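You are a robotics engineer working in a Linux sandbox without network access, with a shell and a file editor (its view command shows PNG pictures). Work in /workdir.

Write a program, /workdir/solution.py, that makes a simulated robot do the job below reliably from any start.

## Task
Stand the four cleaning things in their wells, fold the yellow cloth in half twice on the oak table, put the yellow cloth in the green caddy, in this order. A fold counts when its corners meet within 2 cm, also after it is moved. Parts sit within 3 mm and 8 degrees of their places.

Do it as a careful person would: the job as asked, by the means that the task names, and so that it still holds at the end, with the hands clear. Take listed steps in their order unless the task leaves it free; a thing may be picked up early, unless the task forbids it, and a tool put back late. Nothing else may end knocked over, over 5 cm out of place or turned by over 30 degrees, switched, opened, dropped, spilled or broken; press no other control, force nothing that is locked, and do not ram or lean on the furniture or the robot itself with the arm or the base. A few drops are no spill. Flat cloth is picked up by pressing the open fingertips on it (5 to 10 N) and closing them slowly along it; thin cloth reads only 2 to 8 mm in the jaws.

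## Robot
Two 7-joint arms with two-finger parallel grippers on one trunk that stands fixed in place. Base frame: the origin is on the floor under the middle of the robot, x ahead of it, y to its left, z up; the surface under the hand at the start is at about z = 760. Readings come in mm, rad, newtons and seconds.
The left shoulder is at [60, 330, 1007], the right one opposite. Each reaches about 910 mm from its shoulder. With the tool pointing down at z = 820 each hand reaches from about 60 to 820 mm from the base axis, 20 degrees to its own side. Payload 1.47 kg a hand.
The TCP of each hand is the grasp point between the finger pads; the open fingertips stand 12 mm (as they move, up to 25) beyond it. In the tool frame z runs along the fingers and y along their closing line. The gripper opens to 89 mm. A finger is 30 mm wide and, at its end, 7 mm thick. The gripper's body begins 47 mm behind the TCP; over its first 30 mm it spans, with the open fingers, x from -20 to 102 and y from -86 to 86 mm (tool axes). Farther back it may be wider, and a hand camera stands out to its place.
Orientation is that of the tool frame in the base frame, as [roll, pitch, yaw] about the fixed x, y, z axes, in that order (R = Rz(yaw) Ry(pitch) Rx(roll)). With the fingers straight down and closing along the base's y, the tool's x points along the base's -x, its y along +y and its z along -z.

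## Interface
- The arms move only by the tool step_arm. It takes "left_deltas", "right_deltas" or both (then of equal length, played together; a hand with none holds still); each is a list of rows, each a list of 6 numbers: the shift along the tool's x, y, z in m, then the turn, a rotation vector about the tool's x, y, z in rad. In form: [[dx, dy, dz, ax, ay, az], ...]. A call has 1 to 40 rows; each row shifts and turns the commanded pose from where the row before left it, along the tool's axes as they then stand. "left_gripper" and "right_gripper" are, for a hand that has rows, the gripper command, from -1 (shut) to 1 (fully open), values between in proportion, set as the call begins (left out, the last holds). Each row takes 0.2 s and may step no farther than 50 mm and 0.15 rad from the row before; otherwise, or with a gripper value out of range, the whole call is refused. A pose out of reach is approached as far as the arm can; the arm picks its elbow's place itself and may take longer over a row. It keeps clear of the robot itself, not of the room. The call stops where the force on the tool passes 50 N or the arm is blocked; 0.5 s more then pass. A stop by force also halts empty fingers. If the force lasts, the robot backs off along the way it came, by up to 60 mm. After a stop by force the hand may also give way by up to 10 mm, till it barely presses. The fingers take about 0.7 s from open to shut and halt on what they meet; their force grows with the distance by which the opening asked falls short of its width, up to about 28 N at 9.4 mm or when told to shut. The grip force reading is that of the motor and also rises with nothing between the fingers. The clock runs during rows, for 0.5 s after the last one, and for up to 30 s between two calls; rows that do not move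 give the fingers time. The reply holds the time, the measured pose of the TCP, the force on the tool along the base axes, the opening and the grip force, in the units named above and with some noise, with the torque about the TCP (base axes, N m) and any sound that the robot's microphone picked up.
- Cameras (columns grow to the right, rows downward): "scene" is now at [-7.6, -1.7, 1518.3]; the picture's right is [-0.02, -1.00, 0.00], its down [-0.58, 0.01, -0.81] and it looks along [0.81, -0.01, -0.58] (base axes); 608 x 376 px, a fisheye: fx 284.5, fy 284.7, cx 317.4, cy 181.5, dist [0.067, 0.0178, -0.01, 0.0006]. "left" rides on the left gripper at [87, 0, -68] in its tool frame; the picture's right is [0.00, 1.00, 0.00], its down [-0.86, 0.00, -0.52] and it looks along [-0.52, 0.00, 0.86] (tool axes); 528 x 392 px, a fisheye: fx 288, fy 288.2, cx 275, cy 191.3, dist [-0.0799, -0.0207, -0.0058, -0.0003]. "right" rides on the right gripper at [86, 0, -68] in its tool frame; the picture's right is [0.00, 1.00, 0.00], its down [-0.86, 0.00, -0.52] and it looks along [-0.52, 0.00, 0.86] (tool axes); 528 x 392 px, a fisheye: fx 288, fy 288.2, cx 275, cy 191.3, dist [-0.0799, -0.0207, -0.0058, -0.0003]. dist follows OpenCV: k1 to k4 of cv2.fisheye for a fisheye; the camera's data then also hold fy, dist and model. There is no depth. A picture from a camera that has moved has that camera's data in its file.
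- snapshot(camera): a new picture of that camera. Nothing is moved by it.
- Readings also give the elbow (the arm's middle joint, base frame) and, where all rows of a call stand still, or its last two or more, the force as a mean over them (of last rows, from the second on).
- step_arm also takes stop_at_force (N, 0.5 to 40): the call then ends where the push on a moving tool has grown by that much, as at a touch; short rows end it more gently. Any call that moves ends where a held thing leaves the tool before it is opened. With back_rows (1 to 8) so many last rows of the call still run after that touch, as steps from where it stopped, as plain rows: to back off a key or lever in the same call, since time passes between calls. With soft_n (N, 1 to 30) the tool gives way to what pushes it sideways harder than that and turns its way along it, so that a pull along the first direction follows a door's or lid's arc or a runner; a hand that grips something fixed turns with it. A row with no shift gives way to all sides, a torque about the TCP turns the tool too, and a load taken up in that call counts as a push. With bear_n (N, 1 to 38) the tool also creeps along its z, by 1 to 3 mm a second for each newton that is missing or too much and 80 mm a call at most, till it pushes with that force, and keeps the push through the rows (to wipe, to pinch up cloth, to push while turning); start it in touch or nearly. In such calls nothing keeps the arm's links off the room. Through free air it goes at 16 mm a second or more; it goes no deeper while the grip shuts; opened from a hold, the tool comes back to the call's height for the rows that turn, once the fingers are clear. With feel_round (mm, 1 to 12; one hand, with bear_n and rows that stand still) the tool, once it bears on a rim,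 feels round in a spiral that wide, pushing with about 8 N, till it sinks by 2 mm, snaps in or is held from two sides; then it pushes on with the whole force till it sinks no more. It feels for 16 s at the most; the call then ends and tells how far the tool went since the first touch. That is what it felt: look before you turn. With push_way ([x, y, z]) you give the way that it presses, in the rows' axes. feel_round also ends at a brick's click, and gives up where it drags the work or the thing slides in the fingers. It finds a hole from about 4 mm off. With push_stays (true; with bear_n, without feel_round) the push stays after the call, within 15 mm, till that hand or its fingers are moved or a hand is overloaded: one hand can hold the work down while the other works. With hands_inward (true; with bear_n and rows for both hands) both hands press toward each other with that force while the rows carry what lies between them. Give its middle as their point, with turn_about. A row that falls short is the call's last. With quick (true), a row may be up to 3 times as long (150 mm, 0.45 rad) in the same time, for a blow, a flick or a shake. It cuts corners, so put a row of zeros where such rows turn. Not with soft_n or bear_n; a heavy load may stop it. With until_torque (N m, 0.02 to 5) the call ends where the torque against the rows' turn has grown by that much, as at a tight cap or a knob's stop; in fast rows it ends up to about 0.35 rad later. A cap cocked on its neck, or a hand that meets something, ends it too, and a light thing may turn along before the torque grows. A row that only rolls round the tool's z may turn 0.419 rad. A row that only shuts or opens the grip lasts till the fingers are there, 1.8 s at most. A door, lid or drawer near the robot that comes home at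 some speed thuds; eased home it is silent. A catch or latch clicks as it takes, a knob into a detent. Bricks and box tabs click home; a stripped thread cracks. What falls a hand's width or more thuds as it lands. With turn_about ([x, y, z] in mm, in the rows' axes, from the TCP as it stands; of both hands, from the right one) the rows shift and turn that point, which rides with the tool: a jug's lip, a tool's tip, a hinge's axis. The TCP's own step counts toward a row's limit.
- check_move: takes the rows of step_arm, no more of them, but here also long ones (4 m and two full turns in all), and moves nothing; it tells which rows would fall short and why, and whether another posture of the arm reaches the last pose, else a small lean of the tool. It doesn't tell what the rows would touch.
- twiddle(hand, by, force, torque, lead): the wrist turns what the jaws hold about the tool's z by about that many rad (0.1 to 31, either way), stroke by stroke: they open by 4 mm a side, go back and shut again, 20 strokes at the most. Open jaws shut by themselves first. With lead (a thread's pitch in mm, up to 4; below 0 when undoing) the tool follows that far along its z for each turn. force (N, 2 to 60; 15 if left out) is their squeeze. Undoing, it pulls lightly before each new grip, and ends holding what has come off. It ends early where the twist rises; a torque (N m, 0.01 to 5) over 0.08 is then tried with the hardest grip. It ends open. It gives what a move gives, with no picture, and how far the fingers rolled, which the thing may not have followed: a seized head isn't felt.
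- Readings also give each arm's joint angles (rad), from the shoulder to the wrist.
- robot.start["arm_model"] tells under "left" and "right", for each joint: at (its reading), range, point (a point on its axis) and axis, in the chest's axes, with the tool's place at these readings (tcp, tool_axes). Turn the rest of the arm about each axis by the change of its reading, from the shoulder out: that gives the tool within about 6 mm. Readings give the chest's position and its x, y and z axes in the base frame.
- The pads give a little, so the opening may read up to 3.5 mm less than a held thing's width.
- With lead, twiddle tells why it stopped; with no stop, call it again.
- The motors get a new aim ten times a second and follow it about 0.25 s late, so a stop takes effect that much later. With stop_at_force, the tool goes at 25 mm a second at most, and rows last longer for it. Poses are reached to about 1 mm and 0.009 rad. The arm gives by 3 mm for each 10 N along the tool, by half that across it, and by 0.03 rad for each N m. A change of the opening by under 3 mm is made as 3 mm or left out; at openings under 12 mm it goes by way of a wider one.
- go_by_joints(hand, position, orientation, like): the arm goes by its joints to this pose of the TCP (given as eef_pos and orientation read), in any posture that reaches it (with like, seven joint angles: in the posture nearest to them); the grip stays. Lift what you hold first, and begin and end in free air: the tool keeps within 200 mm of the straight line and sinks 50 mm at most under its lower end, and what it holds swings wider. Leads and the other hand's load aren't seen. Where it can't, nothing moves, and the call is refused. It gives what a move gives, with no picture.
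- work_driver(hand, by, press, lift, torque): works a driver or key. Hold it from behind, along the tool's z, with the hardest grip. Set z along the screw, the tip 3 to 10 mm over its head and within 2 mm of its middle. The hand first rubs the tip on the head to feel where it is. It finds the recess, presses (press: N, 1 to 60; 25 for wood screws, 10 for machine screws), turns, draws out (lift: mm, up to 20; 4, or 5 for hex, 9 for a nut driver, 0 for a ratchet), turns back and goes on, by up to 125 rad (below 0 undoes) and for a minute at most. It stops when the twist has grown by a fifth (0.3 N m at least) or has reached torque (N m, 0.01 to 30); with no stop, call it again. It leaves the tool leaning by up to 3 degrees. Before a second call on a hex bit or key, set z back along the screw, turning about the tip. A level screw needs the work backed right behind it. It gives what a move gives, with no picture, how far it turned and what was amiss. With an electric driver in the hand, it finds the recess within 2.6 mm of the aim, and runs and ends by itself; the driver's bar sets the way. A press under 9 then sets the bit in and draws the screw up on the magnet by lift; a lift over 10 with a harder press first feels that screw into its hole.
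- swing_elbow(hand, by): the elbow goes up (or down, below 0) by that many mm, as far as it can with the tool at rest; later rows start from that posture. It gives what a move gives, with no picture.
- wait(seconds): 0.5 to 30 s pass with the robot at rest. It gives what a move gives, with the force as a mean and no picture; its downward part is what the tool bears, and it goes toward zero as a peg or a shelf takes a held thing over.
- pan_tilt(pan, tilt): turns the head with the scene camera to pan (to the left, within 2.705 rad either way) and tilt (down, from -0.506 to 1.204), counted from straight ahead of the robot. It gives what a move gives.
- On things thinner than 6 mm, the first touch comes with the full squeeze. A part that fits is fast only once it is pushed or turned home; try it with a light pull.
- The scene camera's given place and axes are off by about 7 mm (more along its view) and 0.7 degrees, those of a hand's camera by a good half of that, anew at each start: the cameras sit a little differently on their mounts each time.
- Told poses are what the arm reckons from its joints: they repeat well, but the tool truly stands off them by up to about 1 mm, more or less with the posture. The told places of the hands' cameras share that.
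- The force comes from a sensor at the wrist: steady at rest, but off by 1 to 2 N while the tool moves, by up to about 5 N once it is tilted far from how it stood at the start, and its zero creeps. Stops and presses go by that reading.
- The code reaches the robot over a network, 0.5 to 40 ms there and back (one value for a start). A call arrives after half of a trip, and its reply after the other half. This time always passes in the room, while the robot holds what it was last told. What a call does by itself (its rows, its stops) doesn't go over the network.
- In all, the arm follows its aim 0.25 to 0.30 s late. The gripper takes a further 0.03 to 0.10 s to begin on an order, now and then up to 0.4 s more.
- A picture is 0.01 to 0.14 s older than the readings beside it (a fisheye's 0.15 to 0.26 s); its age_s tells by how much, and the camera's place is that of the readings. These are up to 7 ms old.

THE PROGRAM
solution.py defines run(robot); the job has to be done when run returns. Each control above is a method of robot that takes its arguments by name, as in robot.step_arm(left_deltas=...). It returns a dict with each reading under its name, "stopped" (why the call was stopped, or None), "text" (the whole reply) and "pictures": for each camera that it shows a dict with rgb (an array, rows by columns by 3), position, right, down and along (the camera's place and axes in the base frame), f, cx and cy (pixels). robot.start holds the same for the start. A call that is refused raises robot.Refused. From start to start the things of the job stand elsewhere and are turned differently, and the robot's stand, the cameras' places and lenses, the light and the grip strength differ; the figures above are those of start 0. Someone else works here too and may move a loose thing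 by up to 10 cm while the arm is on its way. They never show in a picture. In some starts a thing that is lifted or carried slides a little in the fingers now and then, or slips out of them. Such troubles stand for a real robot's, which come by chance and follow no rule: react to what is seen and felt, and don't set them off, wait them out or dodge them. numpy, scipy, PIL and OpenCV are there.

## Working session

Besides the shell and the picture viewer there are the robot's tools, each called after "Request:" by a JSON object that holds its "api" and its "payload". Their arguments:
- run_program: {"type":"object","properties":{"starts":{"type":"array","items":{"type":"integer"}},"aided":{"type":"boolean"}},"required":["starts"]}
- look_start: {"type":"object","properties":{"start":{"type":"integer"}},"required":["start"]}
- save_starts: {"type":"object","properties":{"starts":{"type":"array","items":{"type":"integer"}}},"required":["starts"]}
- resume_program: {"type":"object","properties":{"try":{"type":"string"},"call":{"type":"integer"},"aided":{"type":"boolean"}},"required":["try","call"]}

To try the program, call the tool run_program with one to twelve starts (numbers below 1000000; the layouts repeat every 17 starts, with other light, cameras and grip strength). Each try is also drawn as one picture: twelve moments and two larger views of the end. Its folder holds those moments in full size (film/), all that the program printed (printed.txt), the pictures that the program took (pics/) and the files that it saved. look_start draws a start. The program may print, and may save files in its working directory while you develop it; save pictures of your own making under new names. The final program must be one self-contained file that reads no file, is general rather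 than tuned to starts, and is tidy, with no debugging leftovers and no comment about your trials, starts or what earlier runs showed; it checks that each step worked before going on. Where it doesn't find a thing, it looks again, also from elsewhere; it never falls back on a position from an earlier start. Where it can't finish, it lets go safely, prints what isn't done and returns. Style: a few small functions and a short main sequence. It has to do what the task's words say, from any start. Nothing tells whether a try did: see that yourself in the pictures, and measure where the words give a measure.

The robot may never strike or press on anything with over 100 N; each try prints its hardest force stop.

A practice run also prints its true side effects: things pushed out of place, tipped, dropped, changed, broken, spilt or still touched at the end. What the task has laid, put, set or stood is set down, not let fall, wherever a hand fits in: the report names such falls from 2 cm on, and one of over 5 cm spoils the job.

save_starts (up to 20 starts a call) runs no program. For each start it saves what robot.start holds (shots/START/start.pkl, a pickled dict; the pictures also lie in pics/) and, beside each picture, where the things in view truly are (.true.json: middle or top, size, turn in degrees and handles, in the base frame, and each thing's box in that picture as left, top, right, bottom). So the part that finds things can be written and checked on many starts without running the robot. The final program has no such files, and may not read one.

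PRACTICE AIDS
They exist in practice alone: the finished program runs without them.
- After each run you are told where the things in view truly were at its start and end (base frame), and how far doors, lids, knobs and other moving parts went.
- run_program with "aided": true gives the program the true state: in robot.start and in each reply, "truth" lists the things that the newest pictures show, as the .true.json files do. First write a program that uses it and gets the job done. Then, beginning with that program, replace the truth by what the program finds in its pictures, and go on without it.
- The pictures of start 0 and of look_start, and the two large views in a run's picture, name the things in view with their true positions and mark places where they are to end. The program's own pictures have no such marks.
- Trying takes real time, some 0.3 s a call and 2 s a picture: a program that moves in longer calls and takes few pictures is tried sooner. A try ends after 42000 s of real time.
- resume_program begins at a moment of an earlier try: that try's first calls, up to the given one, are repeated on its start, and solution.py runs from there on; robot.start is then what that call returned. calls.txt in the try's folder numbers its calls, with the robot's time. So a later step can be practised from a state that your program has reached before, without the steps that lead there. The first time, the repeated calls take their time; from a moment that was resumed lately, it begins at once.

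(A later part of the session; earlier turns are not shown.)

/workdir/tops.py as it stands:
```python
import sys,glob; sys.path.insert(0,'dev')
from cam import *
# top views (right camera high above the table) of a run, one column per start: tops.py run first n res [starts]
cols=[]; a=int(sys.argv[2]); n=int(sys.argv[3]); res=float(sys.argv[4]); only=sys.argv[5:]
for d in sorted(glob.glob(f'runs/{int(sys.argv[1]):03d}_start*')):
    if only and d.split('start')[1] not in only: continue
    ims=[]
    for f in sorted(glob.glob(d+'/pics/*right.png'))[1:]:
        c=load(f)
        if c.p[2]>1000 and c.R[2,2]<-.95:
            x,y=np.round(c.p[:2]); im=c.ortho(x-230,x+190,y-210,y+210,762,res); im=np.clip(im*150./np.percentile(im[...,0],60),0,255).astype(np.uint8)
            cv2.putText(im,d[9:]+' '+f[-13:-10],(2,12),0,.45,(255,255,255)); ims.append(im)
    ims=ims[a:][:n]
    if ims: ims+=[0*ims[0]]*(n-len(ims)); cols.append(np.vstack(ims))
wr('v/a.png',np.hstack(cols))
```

```bash
cd /workdir && cat src/p3.py && cat dev/shim.py dev/m4.py dev/m5.py && cat lg.py dev/tops.py dev/raw.py dev/off.py
```

```text
# ---------------------------------------------------------------- the cleaning things

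CRUISE = 890  # a height that clears all four things


class Bench:
    """What has been seen of the table: its front edge, its bare part, the caddy, the items' feet and the cloth."""

    def __init__(self, arms):
        self.arms = arms
        self.edge = self.bare = self.lane = self.cloth = self.caddy = self.feet = None

    def look_over(self):
        views = survey(self.arms)
        self.arms.park(RIGHT)
        self.arms.park(LEFT)
        self.edge = front_edge(views)
        self.bare = bare_strips(views, self.edge)
        self.cloth = (self.edge + 160, -250)
        self.caddy = find_caddy(views, (580, 100), 260) or self.search('caddy', find_caddy)
        self.feet = {item: find_item(views[:4], item, (620, 300), 320) for item in ITEMS}

    def search(self, name, find):
        """Looks from one place after another till something is found."""
        for x, y in itertools.product((520, 700), (420, 220, 20)):
            self.arms.move({LEFT: viewpoint(LEFT, (x, y), 1130, -pi)}, opening=0)
            found = find([self.arms.look(LEFT)], (x, y), 220)
            if found is not None:
                return found
        raise Failed(f'the {name} is nowhere to be seen')

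    def others(self, item):
        return {other: foot for other, foot in self.feet.items() if other != item and foot is not None}

    def follow_caddy(self, view):
        """Notes where the caddy is now and tells whether it has been moved."""
        before = self.caddy
        found = find_caddy([view], before.middle, 120, before.yaw + np.arange(-10, 11) * .05) or before
        moved = norm(found.point(WELL_ROW) - before.point(WELL_ROW)) > 20
        self.caddy = found if moved else fit_caddy([view], before, 6)
        return moved


def holding(item, foot, yaw, lean):
    """The pose that holds an item upright, the hand leaning about its closing line."""
    return pose(foot + [0, 0, item.grip], yaw, -lean * heading(yaw))


def room_for_hand(q, opening, feet):
    """The gap that the hand and its line of sight, coming down to this pose, leave to the items on these feet."""
    gaps = [25]
    for item, foot in feet.items():
        axis = foot + np.outer(np.arange(item.profile[-1][0], -100, -8), [0, 0, 1])
        x, y, z = ((axis - q[:3]) @ tool_axes(q)).T
        across = abs(y) - np.interp(-z, [-25, 0, 40], [opening / 2 + 10, opening / 2 + 25, 86])
        along = np.maximum(-20 - x, x - np.where(z < -38, 105, 20))
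        gaps.extend((np.hypot(across.clip(0), along.clip(0)) - width_of(item) / 2)[z < 35])
        gaps.append(np.hypot(x[0] - np.clip(x[0], 0, 60), y[0]) / 2)
    return min(gaps)


def best_yaw(item, foot, lean, others):
    """The yaw at which the left hand can best hold an item at this place, and how good it is."""
    def worth(turn):
        q = holding(item, foot, outward + turn, lean)
        excess = max(stretch_of(LEFT, raised(q, by)) - 638 for by in (0, 60))
        return room_for_hand(q, width_of(item) + 20, others) - 3 * max(excess, 0) - 2 * abs(turn)
    outward = azimuth(LEFT, foot) - pi
    turn = max(np.linspace(-2.4, 2.4, 33), key=worth)
    return outward + turn, worth(turn)


def above(q, z):
    """The pose at another height, drawn in toward the left shoulder if the arm needs it."""
    q = raised(q, z - q[2])
    while stretch_of(LEFT, q) > 638:
        q[:2] -= 3 * heading(azimuth(LEFT, q))
    return q


def in_jaws(arms, item):
    return abs(arms.read(LEFT, 'grip_width') - width_of(item) + 1) < 3


def pick_item(bench, item):
    """Grips the item where it stands now and lifts it. Returns the hand's lean and the grip's height."""
    arms, others = bench.arms, bench.others(item)
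    for _ in range(6):
        if bench.feet[item] is None:
            bench.feet[item] = bench.search(item.name, lambda views, *square: find_item(views, item, *square))
        foot, well = bench.feet[item], at_height(bench.caddy.well(item), TRAY)
        lean = max((0, .15, .3, .45), key=lambda a: sum(best_yaw(item, p, a, others)[1] for p in (foot, well)) - 30 * a)
        yaw = best_yaw(item, foot, lean, others)[0]
        arms.move({LEFT: above(holding(item, foot, yaw, lean), CRUISE + 30)}, opening=width_of(item) + 20)
        bench.feet[item] = seen = find_item([arms.look(LEFT)], item, foot, 120)
        if seen is None or norm(seen - foot) > 8:
            continue
        grip = holding(item, seen, yaw, lean)
        if not arms.attempt({LEFT: above(grip, TABLE + item.profile[-1][0] + 35)}, {LEFT: grip}, stride=20):
            arms.stay([LEFT], opening=0)
        height = arms.pose(LEFT)[2] - TABLE
        if not in_jaws(arms, item):
            arms.stay([LEFT], opening=width_of(item) + 20)
        arms.move({LEFT: raised(grip, 40)}, {LEFT: above(grip, CRUISE + item.grip)}, stride=30)
        if in_jaws(arms, item):
            return lean, height
    raise Failed(f'the {item.name} cannot be picked up')


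def insert_item(bench, item, lean, height):
    """Lowers the held item into its well, aiming by one picture of both, and lets go."""
    arms = bench.arms

    def carrying(xy, z):
        return {LEFT: above(pose(at_height(xy, 0), yaw, -lean * heading(yaw)), z + height)}

    def look_past_item():
        view, foot = arms.look(LEFT), arms.pose(LEFT)[:3] - [0, 0, height]
        seen = fit_item([view], item, foot, 25, 4)
        view.hide(silhouette(view, item, seen)[0])
        return bench.follow_caddy(view), (foot - seen)[:2]

    for miss in ((0, 0), (0, 0), (0, 0), (1.2, 0), (-1.2, 0), (0, 1.2), (0, -1.2), (2.4, 0), (-2.4, 0)):
        yaw = best_yaw(item, at_height(bench.caddy.well(item), TRAY), lean, bench.others(item))[0]
        arms.move(carrying(bench.caddy.point(-40), CRUISE + 30))
        look_past_item()
        arms.move(*(carrying(bench.caddy.well(item), z) for z in (CRUISE, RIM + 14)), stride=30)
        moved, offset = look_past_item()
        if not in_jaws(arms, item):
            raise Failed(f'the {item.name} has slipped from the jaws')
        aim = bench.caddy.well(item) + offset + turned(miss, yaw)
        if not moved:
            arms.attempt(carrying(aim, RIM + 8), carrying(aim, TRAY - 5), stride=4, stop_at_force=4)
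            if arms.pose(LEFT)[2] < TRAY + height + 8:
                break
            height = arms.pose(LEFT)[2] - RIM
        arms.move(carrying(arms.pose(LEFT)[:2], CRUISE))
    else:
        arms.move(carrying(bench.feet[item][:2], CRUISE))
        raise Failed(f'the {item.name} does not go into its well')
    arms.stay([LEFT], opening=width_of(item) + 14)
    arms.move({LEFT: raised(arms.pose(LEFT), 60)}, {LEFT: above(arms.pose(LEFT), CRUISE + 30)}, stride=25)
    bench.feet[item] = at_height(bench.caddy.well(item), TRAY)


def look_at_caddy(bench, yaw=ACROSS):
    bench.arms.move({LEFT: viewpoint(LEFT, bench.caddy.point(0), 1110, yaw)}, opening=0)
    view = bench.arms.look(LEFT)
    bench.follow_caddy(view)
    return view


def not_in_wells(bench):
    """The items that are seen in their wells from no side."""
    missing = ITEMS
    for yaw in (-pi, ACROSS, -pi / 2):
        if missing:
            view = look_at_caddy(bench, yaw)
            missing = [item for item in missing if find_item([view], item, bench.caddy.well(item), 12, TRAY) is None]
    return missing


def stand_items(bench):
    """Stands the items in their wells, from the well nearest to the left shoulder outward."""
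    items = ITEMS
    for _ in range(2):
        for item in sorted(items, key=lambda item: norm(bench.caddy.well(item) - SHOULDER[LEFT][:2])):
            insert_item(bench, item, *pick_item(bench, item))
        items = not_in_wells(bench)
        if not items:
            return bench.arms.park(LEFT)
        bench.feet.update(dict.fromkeys(items))
    raise Failed(f'the {items[0].name} does not stand in its well')


# ======== development shim
import time, traceback, json, pickle, warnings
warnings.simplefilter('ignore')
_LOG = open('log.txt', 'w'); _T = {}; _S = {'calls': 0, 'pics': [], 't0': time.time(), 'stack': []}
def _r(x):
    if isinstance(x, (np.ndarray, float, np.floating)): return np.round(x, 2 if np.max(np.abs(x), initial=0) < 10 else 1).tolist()
    if isinstance(x, Item): return x.name
    if isinstance(x, (tuple, list)): return [_r(y) for y in x]
    if isinstance(x, dict): return {_r(k): _r(v) for k, v in x.items()}
    return x if isinstance(x, (str, int, bool, type(None))) else '.'
def log(*a): print(*[_r(x) for x in a], file=_LOG, flush=True)
class _Spy:
    def __init__(s, r): s.r = r; s.start = r.start; s.Refused = r.Refused; s.note(r.start)
    def note(s, rep):
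        for x in rep.get('truth') or []: _T[x['name'] + ('T' if 'top' in x else '')] = x
        if 'left_eef_pos' in rep: _S['s'] = rep
    def __getattr__(s, n):
        def f(**k):
            rep = getattr(s.r, n)(**k); s.note(rep); _S['calls'] += 1
            if n == 'snapshot':
                _S['pics'].append(dict(call=_S['calls'], cam=k['camera'], where=[f.name for f in traceback.extract_stack()[:-1] if 'solution' in f.filename and f.name not in ('g', 'run', 'look')],
                    state={a: b for a, b in _S['s'].items() if a.startswith(('left_', 'right_'))}, truth={a: b for a, b in _T.items() if a in _KEEP}))
                json.dump(_S['pics'], open('pics.json', 'w'))
            elif rep.get('stopped') or 'feel_round' in k:
                log('   ! call', _S['calls'], [a for a in k if not a.endswith(('deltas', 'gripper'))], (rep.get("stopped") or "")[:110].replace("the force on the tool changed by as much as was asked; the commanded pose now li","touch"), *_hands([h for h in BOTH if h + '_deltas' in k]), rep['text'][:260] if 'feel_round' in k else '')
            return rep
        return f
_KEEP = [i.name for i in ITEMS] + ['green caddy', 'yellow cloth']
def _hands(hs=BOTH):
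    s = _S['s']; return [f"{h[0]}{np.round(s[h+'_eef_pos'],1).tolist()} F{s[h+'_contact_force']} w{s[h+'_grip_width']}" for h in hs]
def _truth(name, a):
    it = [x for x in a if isinstance(x, Item)]
    if it and it[0].name in _T:
        t = _T[it[0].name]; return ['T', t['centre'], t.get('tilt')]
    if 'caddy' in name and 'green caddy' in _T: return ['T', _T['green caddy']['centre'][:2], round(np.radians(_T['green caddy']['yaw']) % (2 * pi), 3)]
    c = _T.get('yellow cloth')
    if c and name in _CLOTH:
        o = np.array(c['own_corners']); return ['T', o.astype(int).tolist(), 'gaps', [round(float(norm(o[i] - o[j]))) for i, j in ((0, 3), (1, 2), (0, 1), (2, 3))], 'max', round(float(norm(o[:, None] - o, axis=2).max())), c['lies_open']]
    return []
_CLOTH = ()
def _watch(*names):
    for name in names:
        def make(f, name):
            def g(*a, **k):
                try: r = f(*a, **k)
                except Exception as e:
                    log('XX', name, repr(e)[:160], 'line', [t.lineno for t in traceback.extract_tb(e.__traceback__) if t.name != 'g'], *_hands(), *_truth(name, a), 'c', _S['calls']); raise
                log(name, *[x for x in a if isinstance(x, (Item, str))], '->', r, *_truth(name, a), 'c', _S['calls'], 't', _S['s']['t']); return r
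            return g
        if name in globals(): globals()[name] = make(globals()[name], name)
def _main(robot, body):
    try: body(_Spy(robot))
    except Exception: log('EXC', [l.strip() for l in traceback.format_exc().splitlines() if 'line' in l or l[0] != ' '][-4:])
    log('END t', _S['s']['t'], 'wall', round(time.time() - _S['t0']))
_mv=Arms.move
def _move(self,*g,**o):
    try: return _mv(self,*g,**o)
    except Failed as e:
        if 'reach' in str(e):
            log('   SHORT',g[-1],{h:self.pose(h) for h in g[-1]},[self.state[h+'_joint angles'] for h in g[-1]],self.state['text'][:200])
            st=self.step; self.step=lambda rows,**k:log('   CHECK',self.robot.check_move(**{h+'_deltas':rows[h].tolist() for h in rows})['text'][:900])
            self.attempt(g[-1]); self.step=st
        raise
Arms.move=_move
_CLOTH=('overlook','fetch_heap','take_corner','pinch','spread','fold_once','square_up','scoop','fold_again','put_in_caddy','draw_taut','slide','pinch_middles')
_watch('fit_mount','pick_item','insert_item','not_in_wells','stand_items','fetch_heap','pinch','pinch_middles','spread','fold_once','square_up','scoop','fold_again','put_in_caddy','draw_taut','slide','cloth_lane','check_fold','let_go')
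STEPS=tuple((n,globals().get(f.__name__,f)) for n,f in STEPS)
if globals().get('_NOITEMS'): STEPS=STEPS[:1]+STEPS[2:]
_r0=_r
def _r(x):
    if isinstance(x,np.ndarray) and x.size>12: return '.'
    if isinstance(x,np.bool_): return bool(x)
    return _r0(x)
_tr=_truth
def _truth(n,a):
    t=_tr('overlook',a) if n=='put_in_caddy' else _tr(n,a)
    return t+(['w',_S['s']['left_grip_width'],_S['s']['right_grip_width']] if n in('pinch','scoop','draw_taut') else [])
_p=pinch
def pinch(arms,places,w):
    r=_p(arms,places,w)
    if len(places)==2:
        o=np.array(_T['yellow cloth']['own_corners'])[:,:2]; L=[]
        for h,i in((LEFT,0),(RIGHT,1)):
            q=arms.pose(h); e=heading(q[3]+pi/2); e*=np.sign(e[0]); L+=[(tips_of(q)[:2]-o[i])@e]
        log('   legs',L)
    return r
_st=Arms.stay
def _stay(self,hands,count=1,**o):
    r=_st(self,hands,count,**o)
    if o=={'opening':0}: log('   shut',self.read(LEFT,'grip_width'),self.read(LEFT,'gripper_force'))
    return r
Arms.stay=_stay
_run=run
def _body(robot):
    _run(robot); log('FINAL',*_tr('overlook',[]),_tr('caddy',[]))
def run(robot): _main(robot,_body)
_NOITEMS=1
_CLOTH=('overlook','fetch_heap','take_corner','pinch','spread','fold_once','square_up','scoop','fold_again','put_in_caddy','draw_taut','slide','pinch_middles')
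_watch('fit_mount','pick_item','insert_item','not_in_wells','stand_items','fetch_heap','pinch','pinch_middles','spread','fold_once','square_up','scoop','fold_again','put_in_caddy','draw_taut','slide','cloth_lane','check_fold','let_go')
STEPS=tuple((n,globals().get(f.__name__,f)) for n,f in STEPS)
if globals().get('_NOITEMS'): STEPS=STEPS[:1]+STEPS[2:]
_r0=_r
def _r(x):
    if isinstance(x,np.ndarray) and x.size>12: return '.'
    if isinstance(x,np.bool_): return bool(x)
    return _r0(x)
_tr=_truth
def _truth(n,a):
    t=_tr('overlook',a) if n=='put_in_caddy' else _tr(n,a)
    return t+(['w',_S['s']['left_grip_width'],_S['s']['right_grip_width']] if n in('pinch','scoop','draw_taut') else [])
_p=pinch
def pinch(arms,places,w):
    r=_p(arms,places,w)
    if len(places)==2:
        o=np.array(_T['yellow cloth']['own_corners'])[:,:2]; L=[]
        for h,i in((LEFT,0),(RIGHT,1)):
            q=arms.pose(h); e=heading(q[3]+pi/2); e*=np.sign(e[0]); L+=[(tips_of(q)[:2]-o[i])@e]
        log('   legs',L)
    return r
_st=Arms.stay
def _stay(self,hands,count=1,**o):
    r=_st(self,hands,count,**o)
    if o=={'opening':0}: log('   shut',self.read(LEFT,'grip_width'),self.read(LEFT,'gripper_force'))
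    return r
Arms.stay=_stay
_run=run
def _body(robot):
    _run(robot); log('FINAL',*_tr('overlook',[]),_tr('caddy',[]))
def run(robot): _main(robot,_body)
import sys,re,glob
for f in sorted(glob.glob(f'runs/{int(sys.argv[1]):03d}_start*/log.txt')):
    if len(sys.argv)>3 and f.split('start')[1].split('/')[0] not in sys.argv[3:]: continue
    print('==',f.split('/')[1])
    for l in open(f):
        l=re.sub(r' wall \d+| -> None|\.0\b','',l.rstrip()).replace(', ',',').replace("'",'')
        if len(sys.argv)>2 and not re.search(sys.argv[2],l): continue
        print(l[:210])
exec(open('/workdir/dev/off.py').read())
# tops.py run regex cols starts... : table-plane views of the cloth in pictures whose call stack matches
ims=[]
for d in sorted(glob.glob(f'runs/{int(sys.argv[1]):03d}_start*')):
    if sys.argv[4:] and d.split('start')[1] not in sys.argv[4:]: continue
    for p in pics(d)[8:]:
        if not re.search(sys.argv[2],' '.join(p['where'])): continue
        c=p['truth']['yellow cloth']; v=p['view']; m=np.array(c['centre'][:2]); xy=grid(m,185)
        im=v.sample(v.rgb,at_height(xy,762)); im=np.uint8(np.clip(im*150/max(30,np.percentile(im[...,0],60)),0,255))[::-1,::-1].copy()
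        for i,o in enumerate(c['own_corners']): cv2.circle(im,tuple((185-(np.array(o[:2])-m))[::-1].astype(int)),3,[(255,0,0),(255,0,255),(0,255,255),(0,0,255)][i],1)
        cv2.putText(im,f"{d.split('start')[1]} c{p['call']} {p['where'][-2] if p['where'][-1]=='overlook' else p['where'][-1]}",(3,14),0,.5,(255,255,255)); ims.append(im)
sheet(ims,int(sys.argv[3]))
exec(open('/workdir/dev/off.py').read())
# raw.py run regex cols scale starts...
ims=[]; z=float(sys.argv[4])
for d in sorted(glob.glob(f'runs/{int(sys.argv[1]):03d}_start*')):
    if sys.argv[5:] and d.split('start')[1] not in sys.argv[5:]: continue
    for p in pics(d)[8:]:
        if not re.search(sys.argv[2],' '.join(p['where'])+' '+p['cam']): continue
        im=p['rgb']*(150/max(30,np.percentile(p['rgb'][...,0],70))); im=cv2.resize(np.uint8(np.clip(im,0,255)),None,fx=z,fy=z,interpolation=cv2.INTER_AREA)
        cv2.putText(im,f"{d.split('start')[1]} c{p['call']} {p['cam'][0]}",(3,14),0,.5,(255,255,255)); ims.append(im)
sheet(ims,int(sys.argv[3]))
import sys,glob,json,re,os; sys.path.insert(0,'/workdir')
exec(''.join(open(f).read() for f in sorted(glob.glob('/workdir/src/p?.py'))))
R=lambda x:None if x is None else np.round(x,1).tolist()
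def pics(folder,mounts=None):
    P=json.load(open(folder+'/pics.json')); F=[f for f in sorted(glob.glob(folder+'/pics/*.png')) if not os.path.basename(f).startswith('000')]
    M=mounts or [np.array(json.loads(m)) for m in re.findall(r'fit_mount -> (\[.*?\])',open(folder+'/log.txt').read())]
    for p,f in zip(P,F[len(F)-len(P):]):
        d=json.load(open(f[:-4]+'.json')); d['rgb']=cv2.imread(f)[...,::-1].copy(); p['raw']=View(d,p['state'][p['cam']+'_grip_width']); p['file']=f; p['rgb']=d['rgb']
        p['view']=p['raw'].corrected(M[BOTH.index(p['cam'])]) if M else p['raw']
    return P
def crop(p,centre,r=110,z=2,pts=(),gain=1.6,text=''):
    im=cv2.resize(np.uint8(np.clip(p['rgb']*gain,0,255)),None,fx=z,fy=z,interpolation=cv2.INTER_CUBIC)
    for Q in pts:
        for q in p['view'].pixels(Q): cv2.circle(im,tuple((q*z+(z-1)/2+.5).astype(int)),0,(0,255,255),-1)
    u=np.clip(p['view'].pixels(np.array(centre,float)),0,[527,391]); u=(u*z).astype(int); im=cv2.copyMakeBorder(im,r*z,r*z,r*z,r*z,0)[u[1]:u[1]+2*r*z,u[0]:u[0]+2*r*z].copy()
    cv2.putText(im,text,(3,14),0,.5,(255,255,0)); return im
def sheet(ims,cols,out='v/a.png'):
    ims=ims+[0*ims[0]]*(-len(ims)%cols); cv2.imwrite(out,np.vstack([np.hstack(ims[i:i+cols]) for i in range(0,len(ims),cols)])[...,::-1])
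def nearest_item(p):
    q=np.array(p['state']['left_eef_pos']); return min(ITEMS,key=lambda i:norm(np.array(p['truth'][i.name]['centre'])[:2]-q[:2]))
```

```bash
cd /workdir && ls runs | tail -15 && ls runs/034_46 && nproc && free -g
```

```text
033_start46
033_start47
033_start48
033_start49
033_start50
034_start36
034_start38
034_start39
034_start41
034_start42
034_start43
034_start45
034_start46
034_start48
034_start50ls: cannot access 'runs/034_46': No such file or directory
```

```bash
cd /workdir && python lg.py 34 'pinch|legs|spread|fold|scoop|square|taut|lane|XX|FINAL|slide|heap' 41 46 48
```

```text
== 034_start41
cloth_lane -> -251.6 c 106 t 159.5
slide T [[539,-113,761],[479,-180,761],[534,-320,761],[633,-149,761]] gaps [101,150,90,198] max 207 0.27 c 114 t 170.7
fetch_heap -> [.,{left: [630.6,-148],right: [533.6,-317]}] T [[539,-113,761],[479,-180,761],[534,-320,761],[633,-149,761]] gaps [101,150,90,198] max 207 0.27 c 120 t 176.1
pinch -> True T [[539,-113,761],[479,-180,761],[534,-320,761],[616,-145,761]] gaps [83,150,90,193] max 207 0.26 w 2.7 0 c 131 t 196
pinch -> False T [[541,-116,761],[479,-179,761],[526,-312,761],[604,-150,766]] gaps [72,141,88,180] max 197 0.25 w 2.7 10.9 c 140 t 208.4
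pinch -> True T [[541,-116,761],[479,-179,761],[551,-292,761],[604,-150,766]] gaps [72,134,88,152] max 176 0.22 w 2.7 4.1 c 153 t 225
XX draw_taut Failed(the cloth has slipped from a hand) line [780] l[493.1,-94,1069.1] F[-0.1,0.3,-0.2] w0 r[493.4,-409.7,1068.9] F[0.2,0,-0.5] w4.1 T [[497,-328,761],[504,-404,826],[498,-388,1010],[553,-405,915
XX spread Failed(the cloth has slipped from a hand) line [836,780] l[493.1,-94,1069.1] F[-0.1,0.3,-0.2] w0 r[493.4,-409.7,1068.9] F[0.2,0,-0.5] w4.1 T [[497,-328,761],[504,-404,826],[498,-388,1010],[553,-405,91
FINAL T [[493,-333,761],[505,-408,765],[509,-394,768],[535,-349,772]] gaps [46,15,76,52] max 76 0.22 [T,[599,50],4.64]
== 034_start46
cloth_lane -> -329.2 c 99 t 155.2
slide T [[515,-216,764],[492,-287,761],[539,-412,763],[623,-219,761]] gaps [108,134,75,210] max 210 0.27 c 109 t 166.8
fetch_heap -> [.,{left: [619.5,-219.6],right: [537.5,-408.6]}] T [[515,-216,764],[492,-287,761],[539,-412,763],[623,-219,761]] gaps [108,134,75,210] max 210 0.27 c 115 t 171.7
pinch -> True T [[515,-216,763],[492,-287,761],[539,-412,763],[606,-227,761]] gaps [92,134,75,197] max 197 0.26 w 2.4 0 c 126 t 187
pinch -> True T [[515,-219,761],[492,-287,761],[533,-395,761],[596,-234,764]] gaps [82,116,72,173] max 177 0.26 w 2.4 2.7 c 136 t 203.1
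draw_taut -> 281.5 T [[491,-181,790],[483,-440,798],[500,-473,1031],[499,-177,1029]] gaps [239,236,259,296] max 379 0.07 w 2.4 2.7 c 144 t 211.8
spread T [[430,-169,762],[424,-462,762],[663,-473,761],[709,-192,761]] gaps [280,239,293,285] max 393 0.9 c 152 t 225.8
pinch -> True T [[461,-168,761],[457,-463,762],[650,-474,761],[692,-188,761]] gaps [232,193,295,289] max 362 0.75 w 3.7 3.7 c 159 t 242.5
   legs [103,115.3]
pinch_middles -> False T [[461,-168,761],[456,-463,762],[650,-474,761],[692,-188,761]] gaps [232,194,295,289] max 362 0.75 c 161 t 243.5
pinch -> True T [[463,-181,761],[478,-470,762],[660,-470,761],[699,-183,761]] gaps [236,182,289,290] max 362 0.73 w 2.7 3.7 c 180 t 278.3
   legs [122.3,116.5]
pinch_middles -> False T [[463,-181,761],[478,-470,762],[660,-470,761],[699,-183,761]] gaps [236,182,289,290] max 362 0.73 c 182 t 279.3
pinch -> True T [[457,-186,761],[479,-477,762],[662,-470,761],[683,-182,762]] gaps [226,183,292,289] max 359 0.74 w 4.1 3.1 c 199 t 309.4
   legs [141.6,114.5]
pinch_middles -> False T [[457,-186,761],[479,-477,762],[662,-470,761],[683,-182,762]] gaps [226,183,292,289] max 359 0.74 c 201 t 310.4
pinch -> True T [[449,-193,761],[478,-483,762],[663,-469,761],[668,-179,761]] gaps [219,186,291,290] max 358 0.73 w 2 3.7 c 217 t 340.1
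   legs [150.9,111.8]
pinch_middles -> False T [[449,-193,761],[478,-483,762],[663,-469,761],[668,-179,761]] gaps [219,186,291,290] max 358 0.73 c 219 t 341.1
pinch -> True T [[440,-200,761],[475,-491,762],[659,-471,761],[656,-181,761]] gaps [217,185,293,290] max 359 0.73 w 3.7 2.4 c 237 t 373.5
   legs [152.9,125.7]
pinch_middles -> False T [[440,-200,761],[475,-491,762],[659,-471,761],[656,-181,761]] gaps [217,185,293,290] max 359 0.73 c 239 t 374.5
XX fold_once Failed(its middle cannot be pinched) line [875] l[469.7,130.1,1000.2] F[0.4,-0.1,-0.3] w81.3 r[589.9,-469.8,822.8] F[0.2,0,0] w79.9 T [[439,-200,761],[472,-489,762],[662,-473,761],[689,-186,761]] g
FINAL T [[439,-200,761],[472,-489,762],[662,-473,761],[689,-186,761]] gaps [250,191,291,288] max 373 0.81 [T,[570,-22],4.87]
== 034_start48
cloth_lane -> -308.8 c 106 t 161.6
slide T [[492,-167,762],[424,-208,761],[413,-349,761],[576,-193,762]] gaps [88,141,79,226] max 226 0.29 c 116 t 175.4
fetch_heap -> [.,{left: [574.1,-193.2],right: [414.1,-346.2]}] T [[492,-167,762],[424,-208,761],[413,-349,761],[576,-193,762]] gaps [88,141,79,226] max 226 0.29 c 122 t 180.5
pinch -> True T [[492,-167,762],[425,-208,761],[413,-348,761],[558,-190,761]] gaps [70,141,79,214] max 214 0.29 w 2.3 0 c 133 t 196.8
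pinch -> True T [[492,-167,761],[424,-208,761],[415,-330,761],[547,-196,771]] gaps [63,122,79,188] max 188 0.29 w 2.3 2.9 c 142 t 212.2
draw_taut -> 281.5 T [[458,-170,794],[424,-423,801],[451,-454,1029],[449,-164,1029]] gaps [235,232,255,290] max 369 0.07 w 2.3 2.3 c 150 t 221.5
spread T [[373,-156,761],[372,-447,762],[660,-453,761],[641,-191,761]] gaps [270,288,291,263] max 413 0.91 c 158 t 235
pinch -> True T [[402,-160,761],[406,-452,762],[634,-460,761],[626,-190,761]] gaps [226,228,292,270] max 379 0.77 w 2.9 4.1 c 166 t 252.3
   legs [112.8,115.3]
pinch_middles -> True T [[402,-160,761],[406,-452,762],[634,-460,761],[626,-190,761]] gaps [226,228,292,270] max 379 0.77 c 170 t 254.4
draw_taut -> 274.5 T [[553,-164,801],[544,-445,802],[553,-462,803],[559,-177,789]] gaps [19,19,281,285] max 298 0.1 w 2.9 4.1 c 175 t 261.2
fold_once T [[545,-162,763],[540,-453,761],[546,-464,762],[560,-175,772]] gaps [22,13,291,290] max 302 0.5 c 181 t 270.9
check_fold -> [[487,-310.3],0,[153,301]] c 184 t 275.1
slide T [[359,-186,758],[652,-195,761],[662,-189,762],[372,-169,772]] gaps [26,12,293,291] max 303 0.5 c 190 t 286.7
square_up -> [366,-164.8] T [[359,-186,758],[652,-195,761],[662,-189,762],[372,-169,772]] gaps [26,12,293,291] max 303 0.5 c 193 t 290.9
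scoop -> [385.9,-216.8,21.9] T [[368,-187,786],[652,-195,761],[663,-189,762],[380,-167,781]] gaps [24,13,285,284] max 296 0.5 w 2.9 0 c 199 t 305.1
fold_again T [[593,-192,770],[576,-182,761],[586,-175,762],[587,-172,762]] gaps [22,12,22,3] max 22 0.25 c 207 t 319.4
check_fold -> [[514.9,-238.2],-0.05,[152.7,155.1]] c 215 t 328.3
slide T [[381,-169,771],[376,-185,761],[368,-176,762],[365,-175,762]] gaps [19,12,20,3] max 20 0.24 c 219 t 337.2
square_up -> [366,-168.8] T [[381,-169,771],[376,-185,761],[368,-176,762],[365,-175,762]] gaps [19,12,20,3] max 20 0.24 c 222 t 341.4
slide T [[410,-167,769],[404,-184,761],[396,-175,762],[394,-171,763]] gaps [18,12,20,5] max 20 0.25 c 236 t 373.8
slide T [[371,-166,767],[368,-182,753],[361,-174,751],[360,-169,751]] gaps [20,11,21,5] max 21 0.24 c 243 t 385.6
slide T [[376,-166,768],[372,-182,759],[364,-173,759],[363,-169,759]] gaps [16,12,19,4] max 19 0.24 c 254 t 399.9
square_up -> [364.6,-163.4] T [[376,-166,768],[372,-182,759],[364,-173,759],[363,-169,759]] gaps [16,12,19,4] max 19 0.24 c 257 t 404.2
slide T [[407,-165,769],[402,-180,761],[394,-171,762],[393,-166,763]] gaps [15,12,18,5] max 18 0.25 c 271 t 432.8
slide T [[376,-164,768],[372,-179,760],[363,-170,759],[363,-166,760]] gaps [15,13,17,4] max 17 0.24 c 278 t 444.9
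slide T [[384,-162,768],[380,-177,761],[372,-168,762],[371,-163,763]] gaps [14,12,17,5] max 17 0.24 c 285 t 456.3
square_up -> [370.4,-158.7] T [[384,-162,768],[380,-177,761],[372,-168,762],[371,-163,763]] gaps [14,12,17,5] max 17 0.24 c 288 t 460.5
slide T [[412,-163,768],[409,-178,761],[399,-169,761],[399,-164,762]] gaps [14,13,17,5] max 17 0.25 c 302 t 490
XX scoop Failed(its layers cannot be gripped) line [950] l[469.9,130.1,999.7] F[-0.5,0.2,0.7] w50.5 r[471.4,-235.9,848.9] F[0.4,-0.1,0.1] w75.7 T [[412,-163,768],[409,-178,761],[399,-169,761],[399,-164,762]] ga
XX put_in_caddy Failed(its layers cannot be gripped) line [995,950] l[469.9,130.1,999.7] F[-0.5,0.2,0.7] w50.5 r[471.4,-235.9,848.9] F[0.4,-0.1,0.1] w75.7 T [[412,-163,768],[409,-178,761],[399,-169,761],[399,-1
FINAL T [[412,-163,768],[409,-178,761],[399,-169,761],[399,-164,762]] gaps [14,13,17,5] max 17 0.25 [T,[555,4],3.14]
```

```bash
cd /workdir && python dev/tops.py 34 'spread|fold_once' 5 41 46
```

```text
(no output)
```

View /workdir/v/a.png

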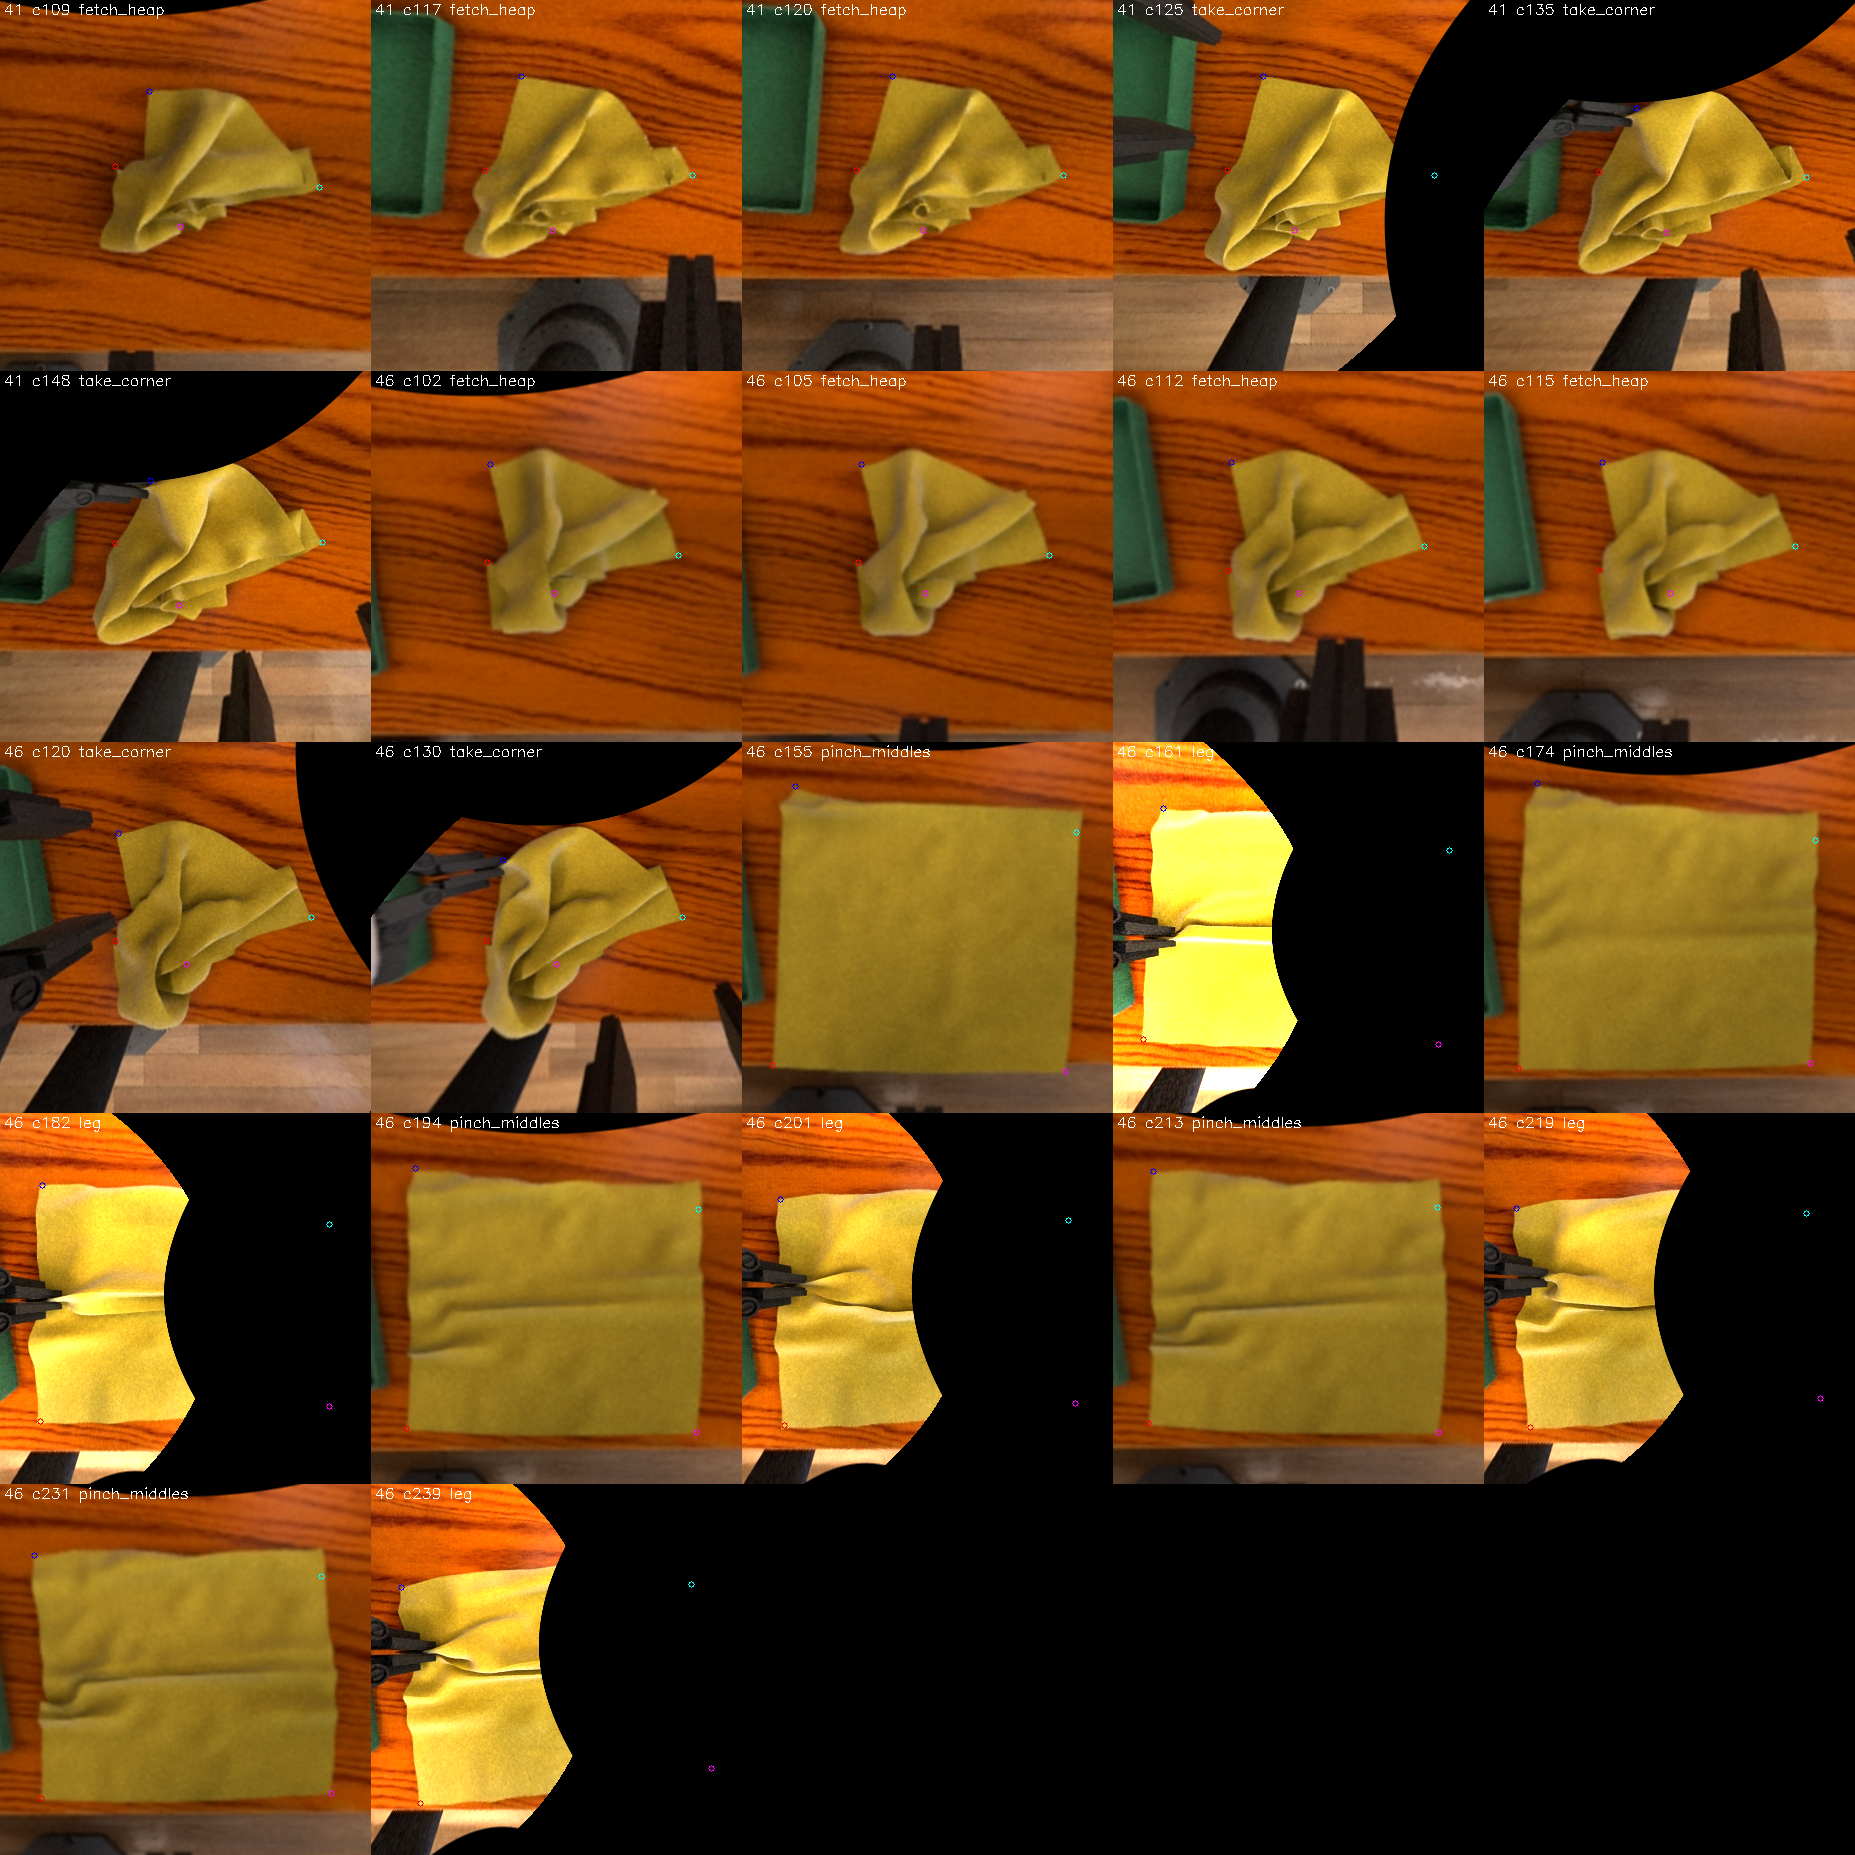

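```bash
cd /workdir && python dev/tops.py 34 'spread|fold_once|fold_again|put_in' 5 48
```

```text
(no output)
```

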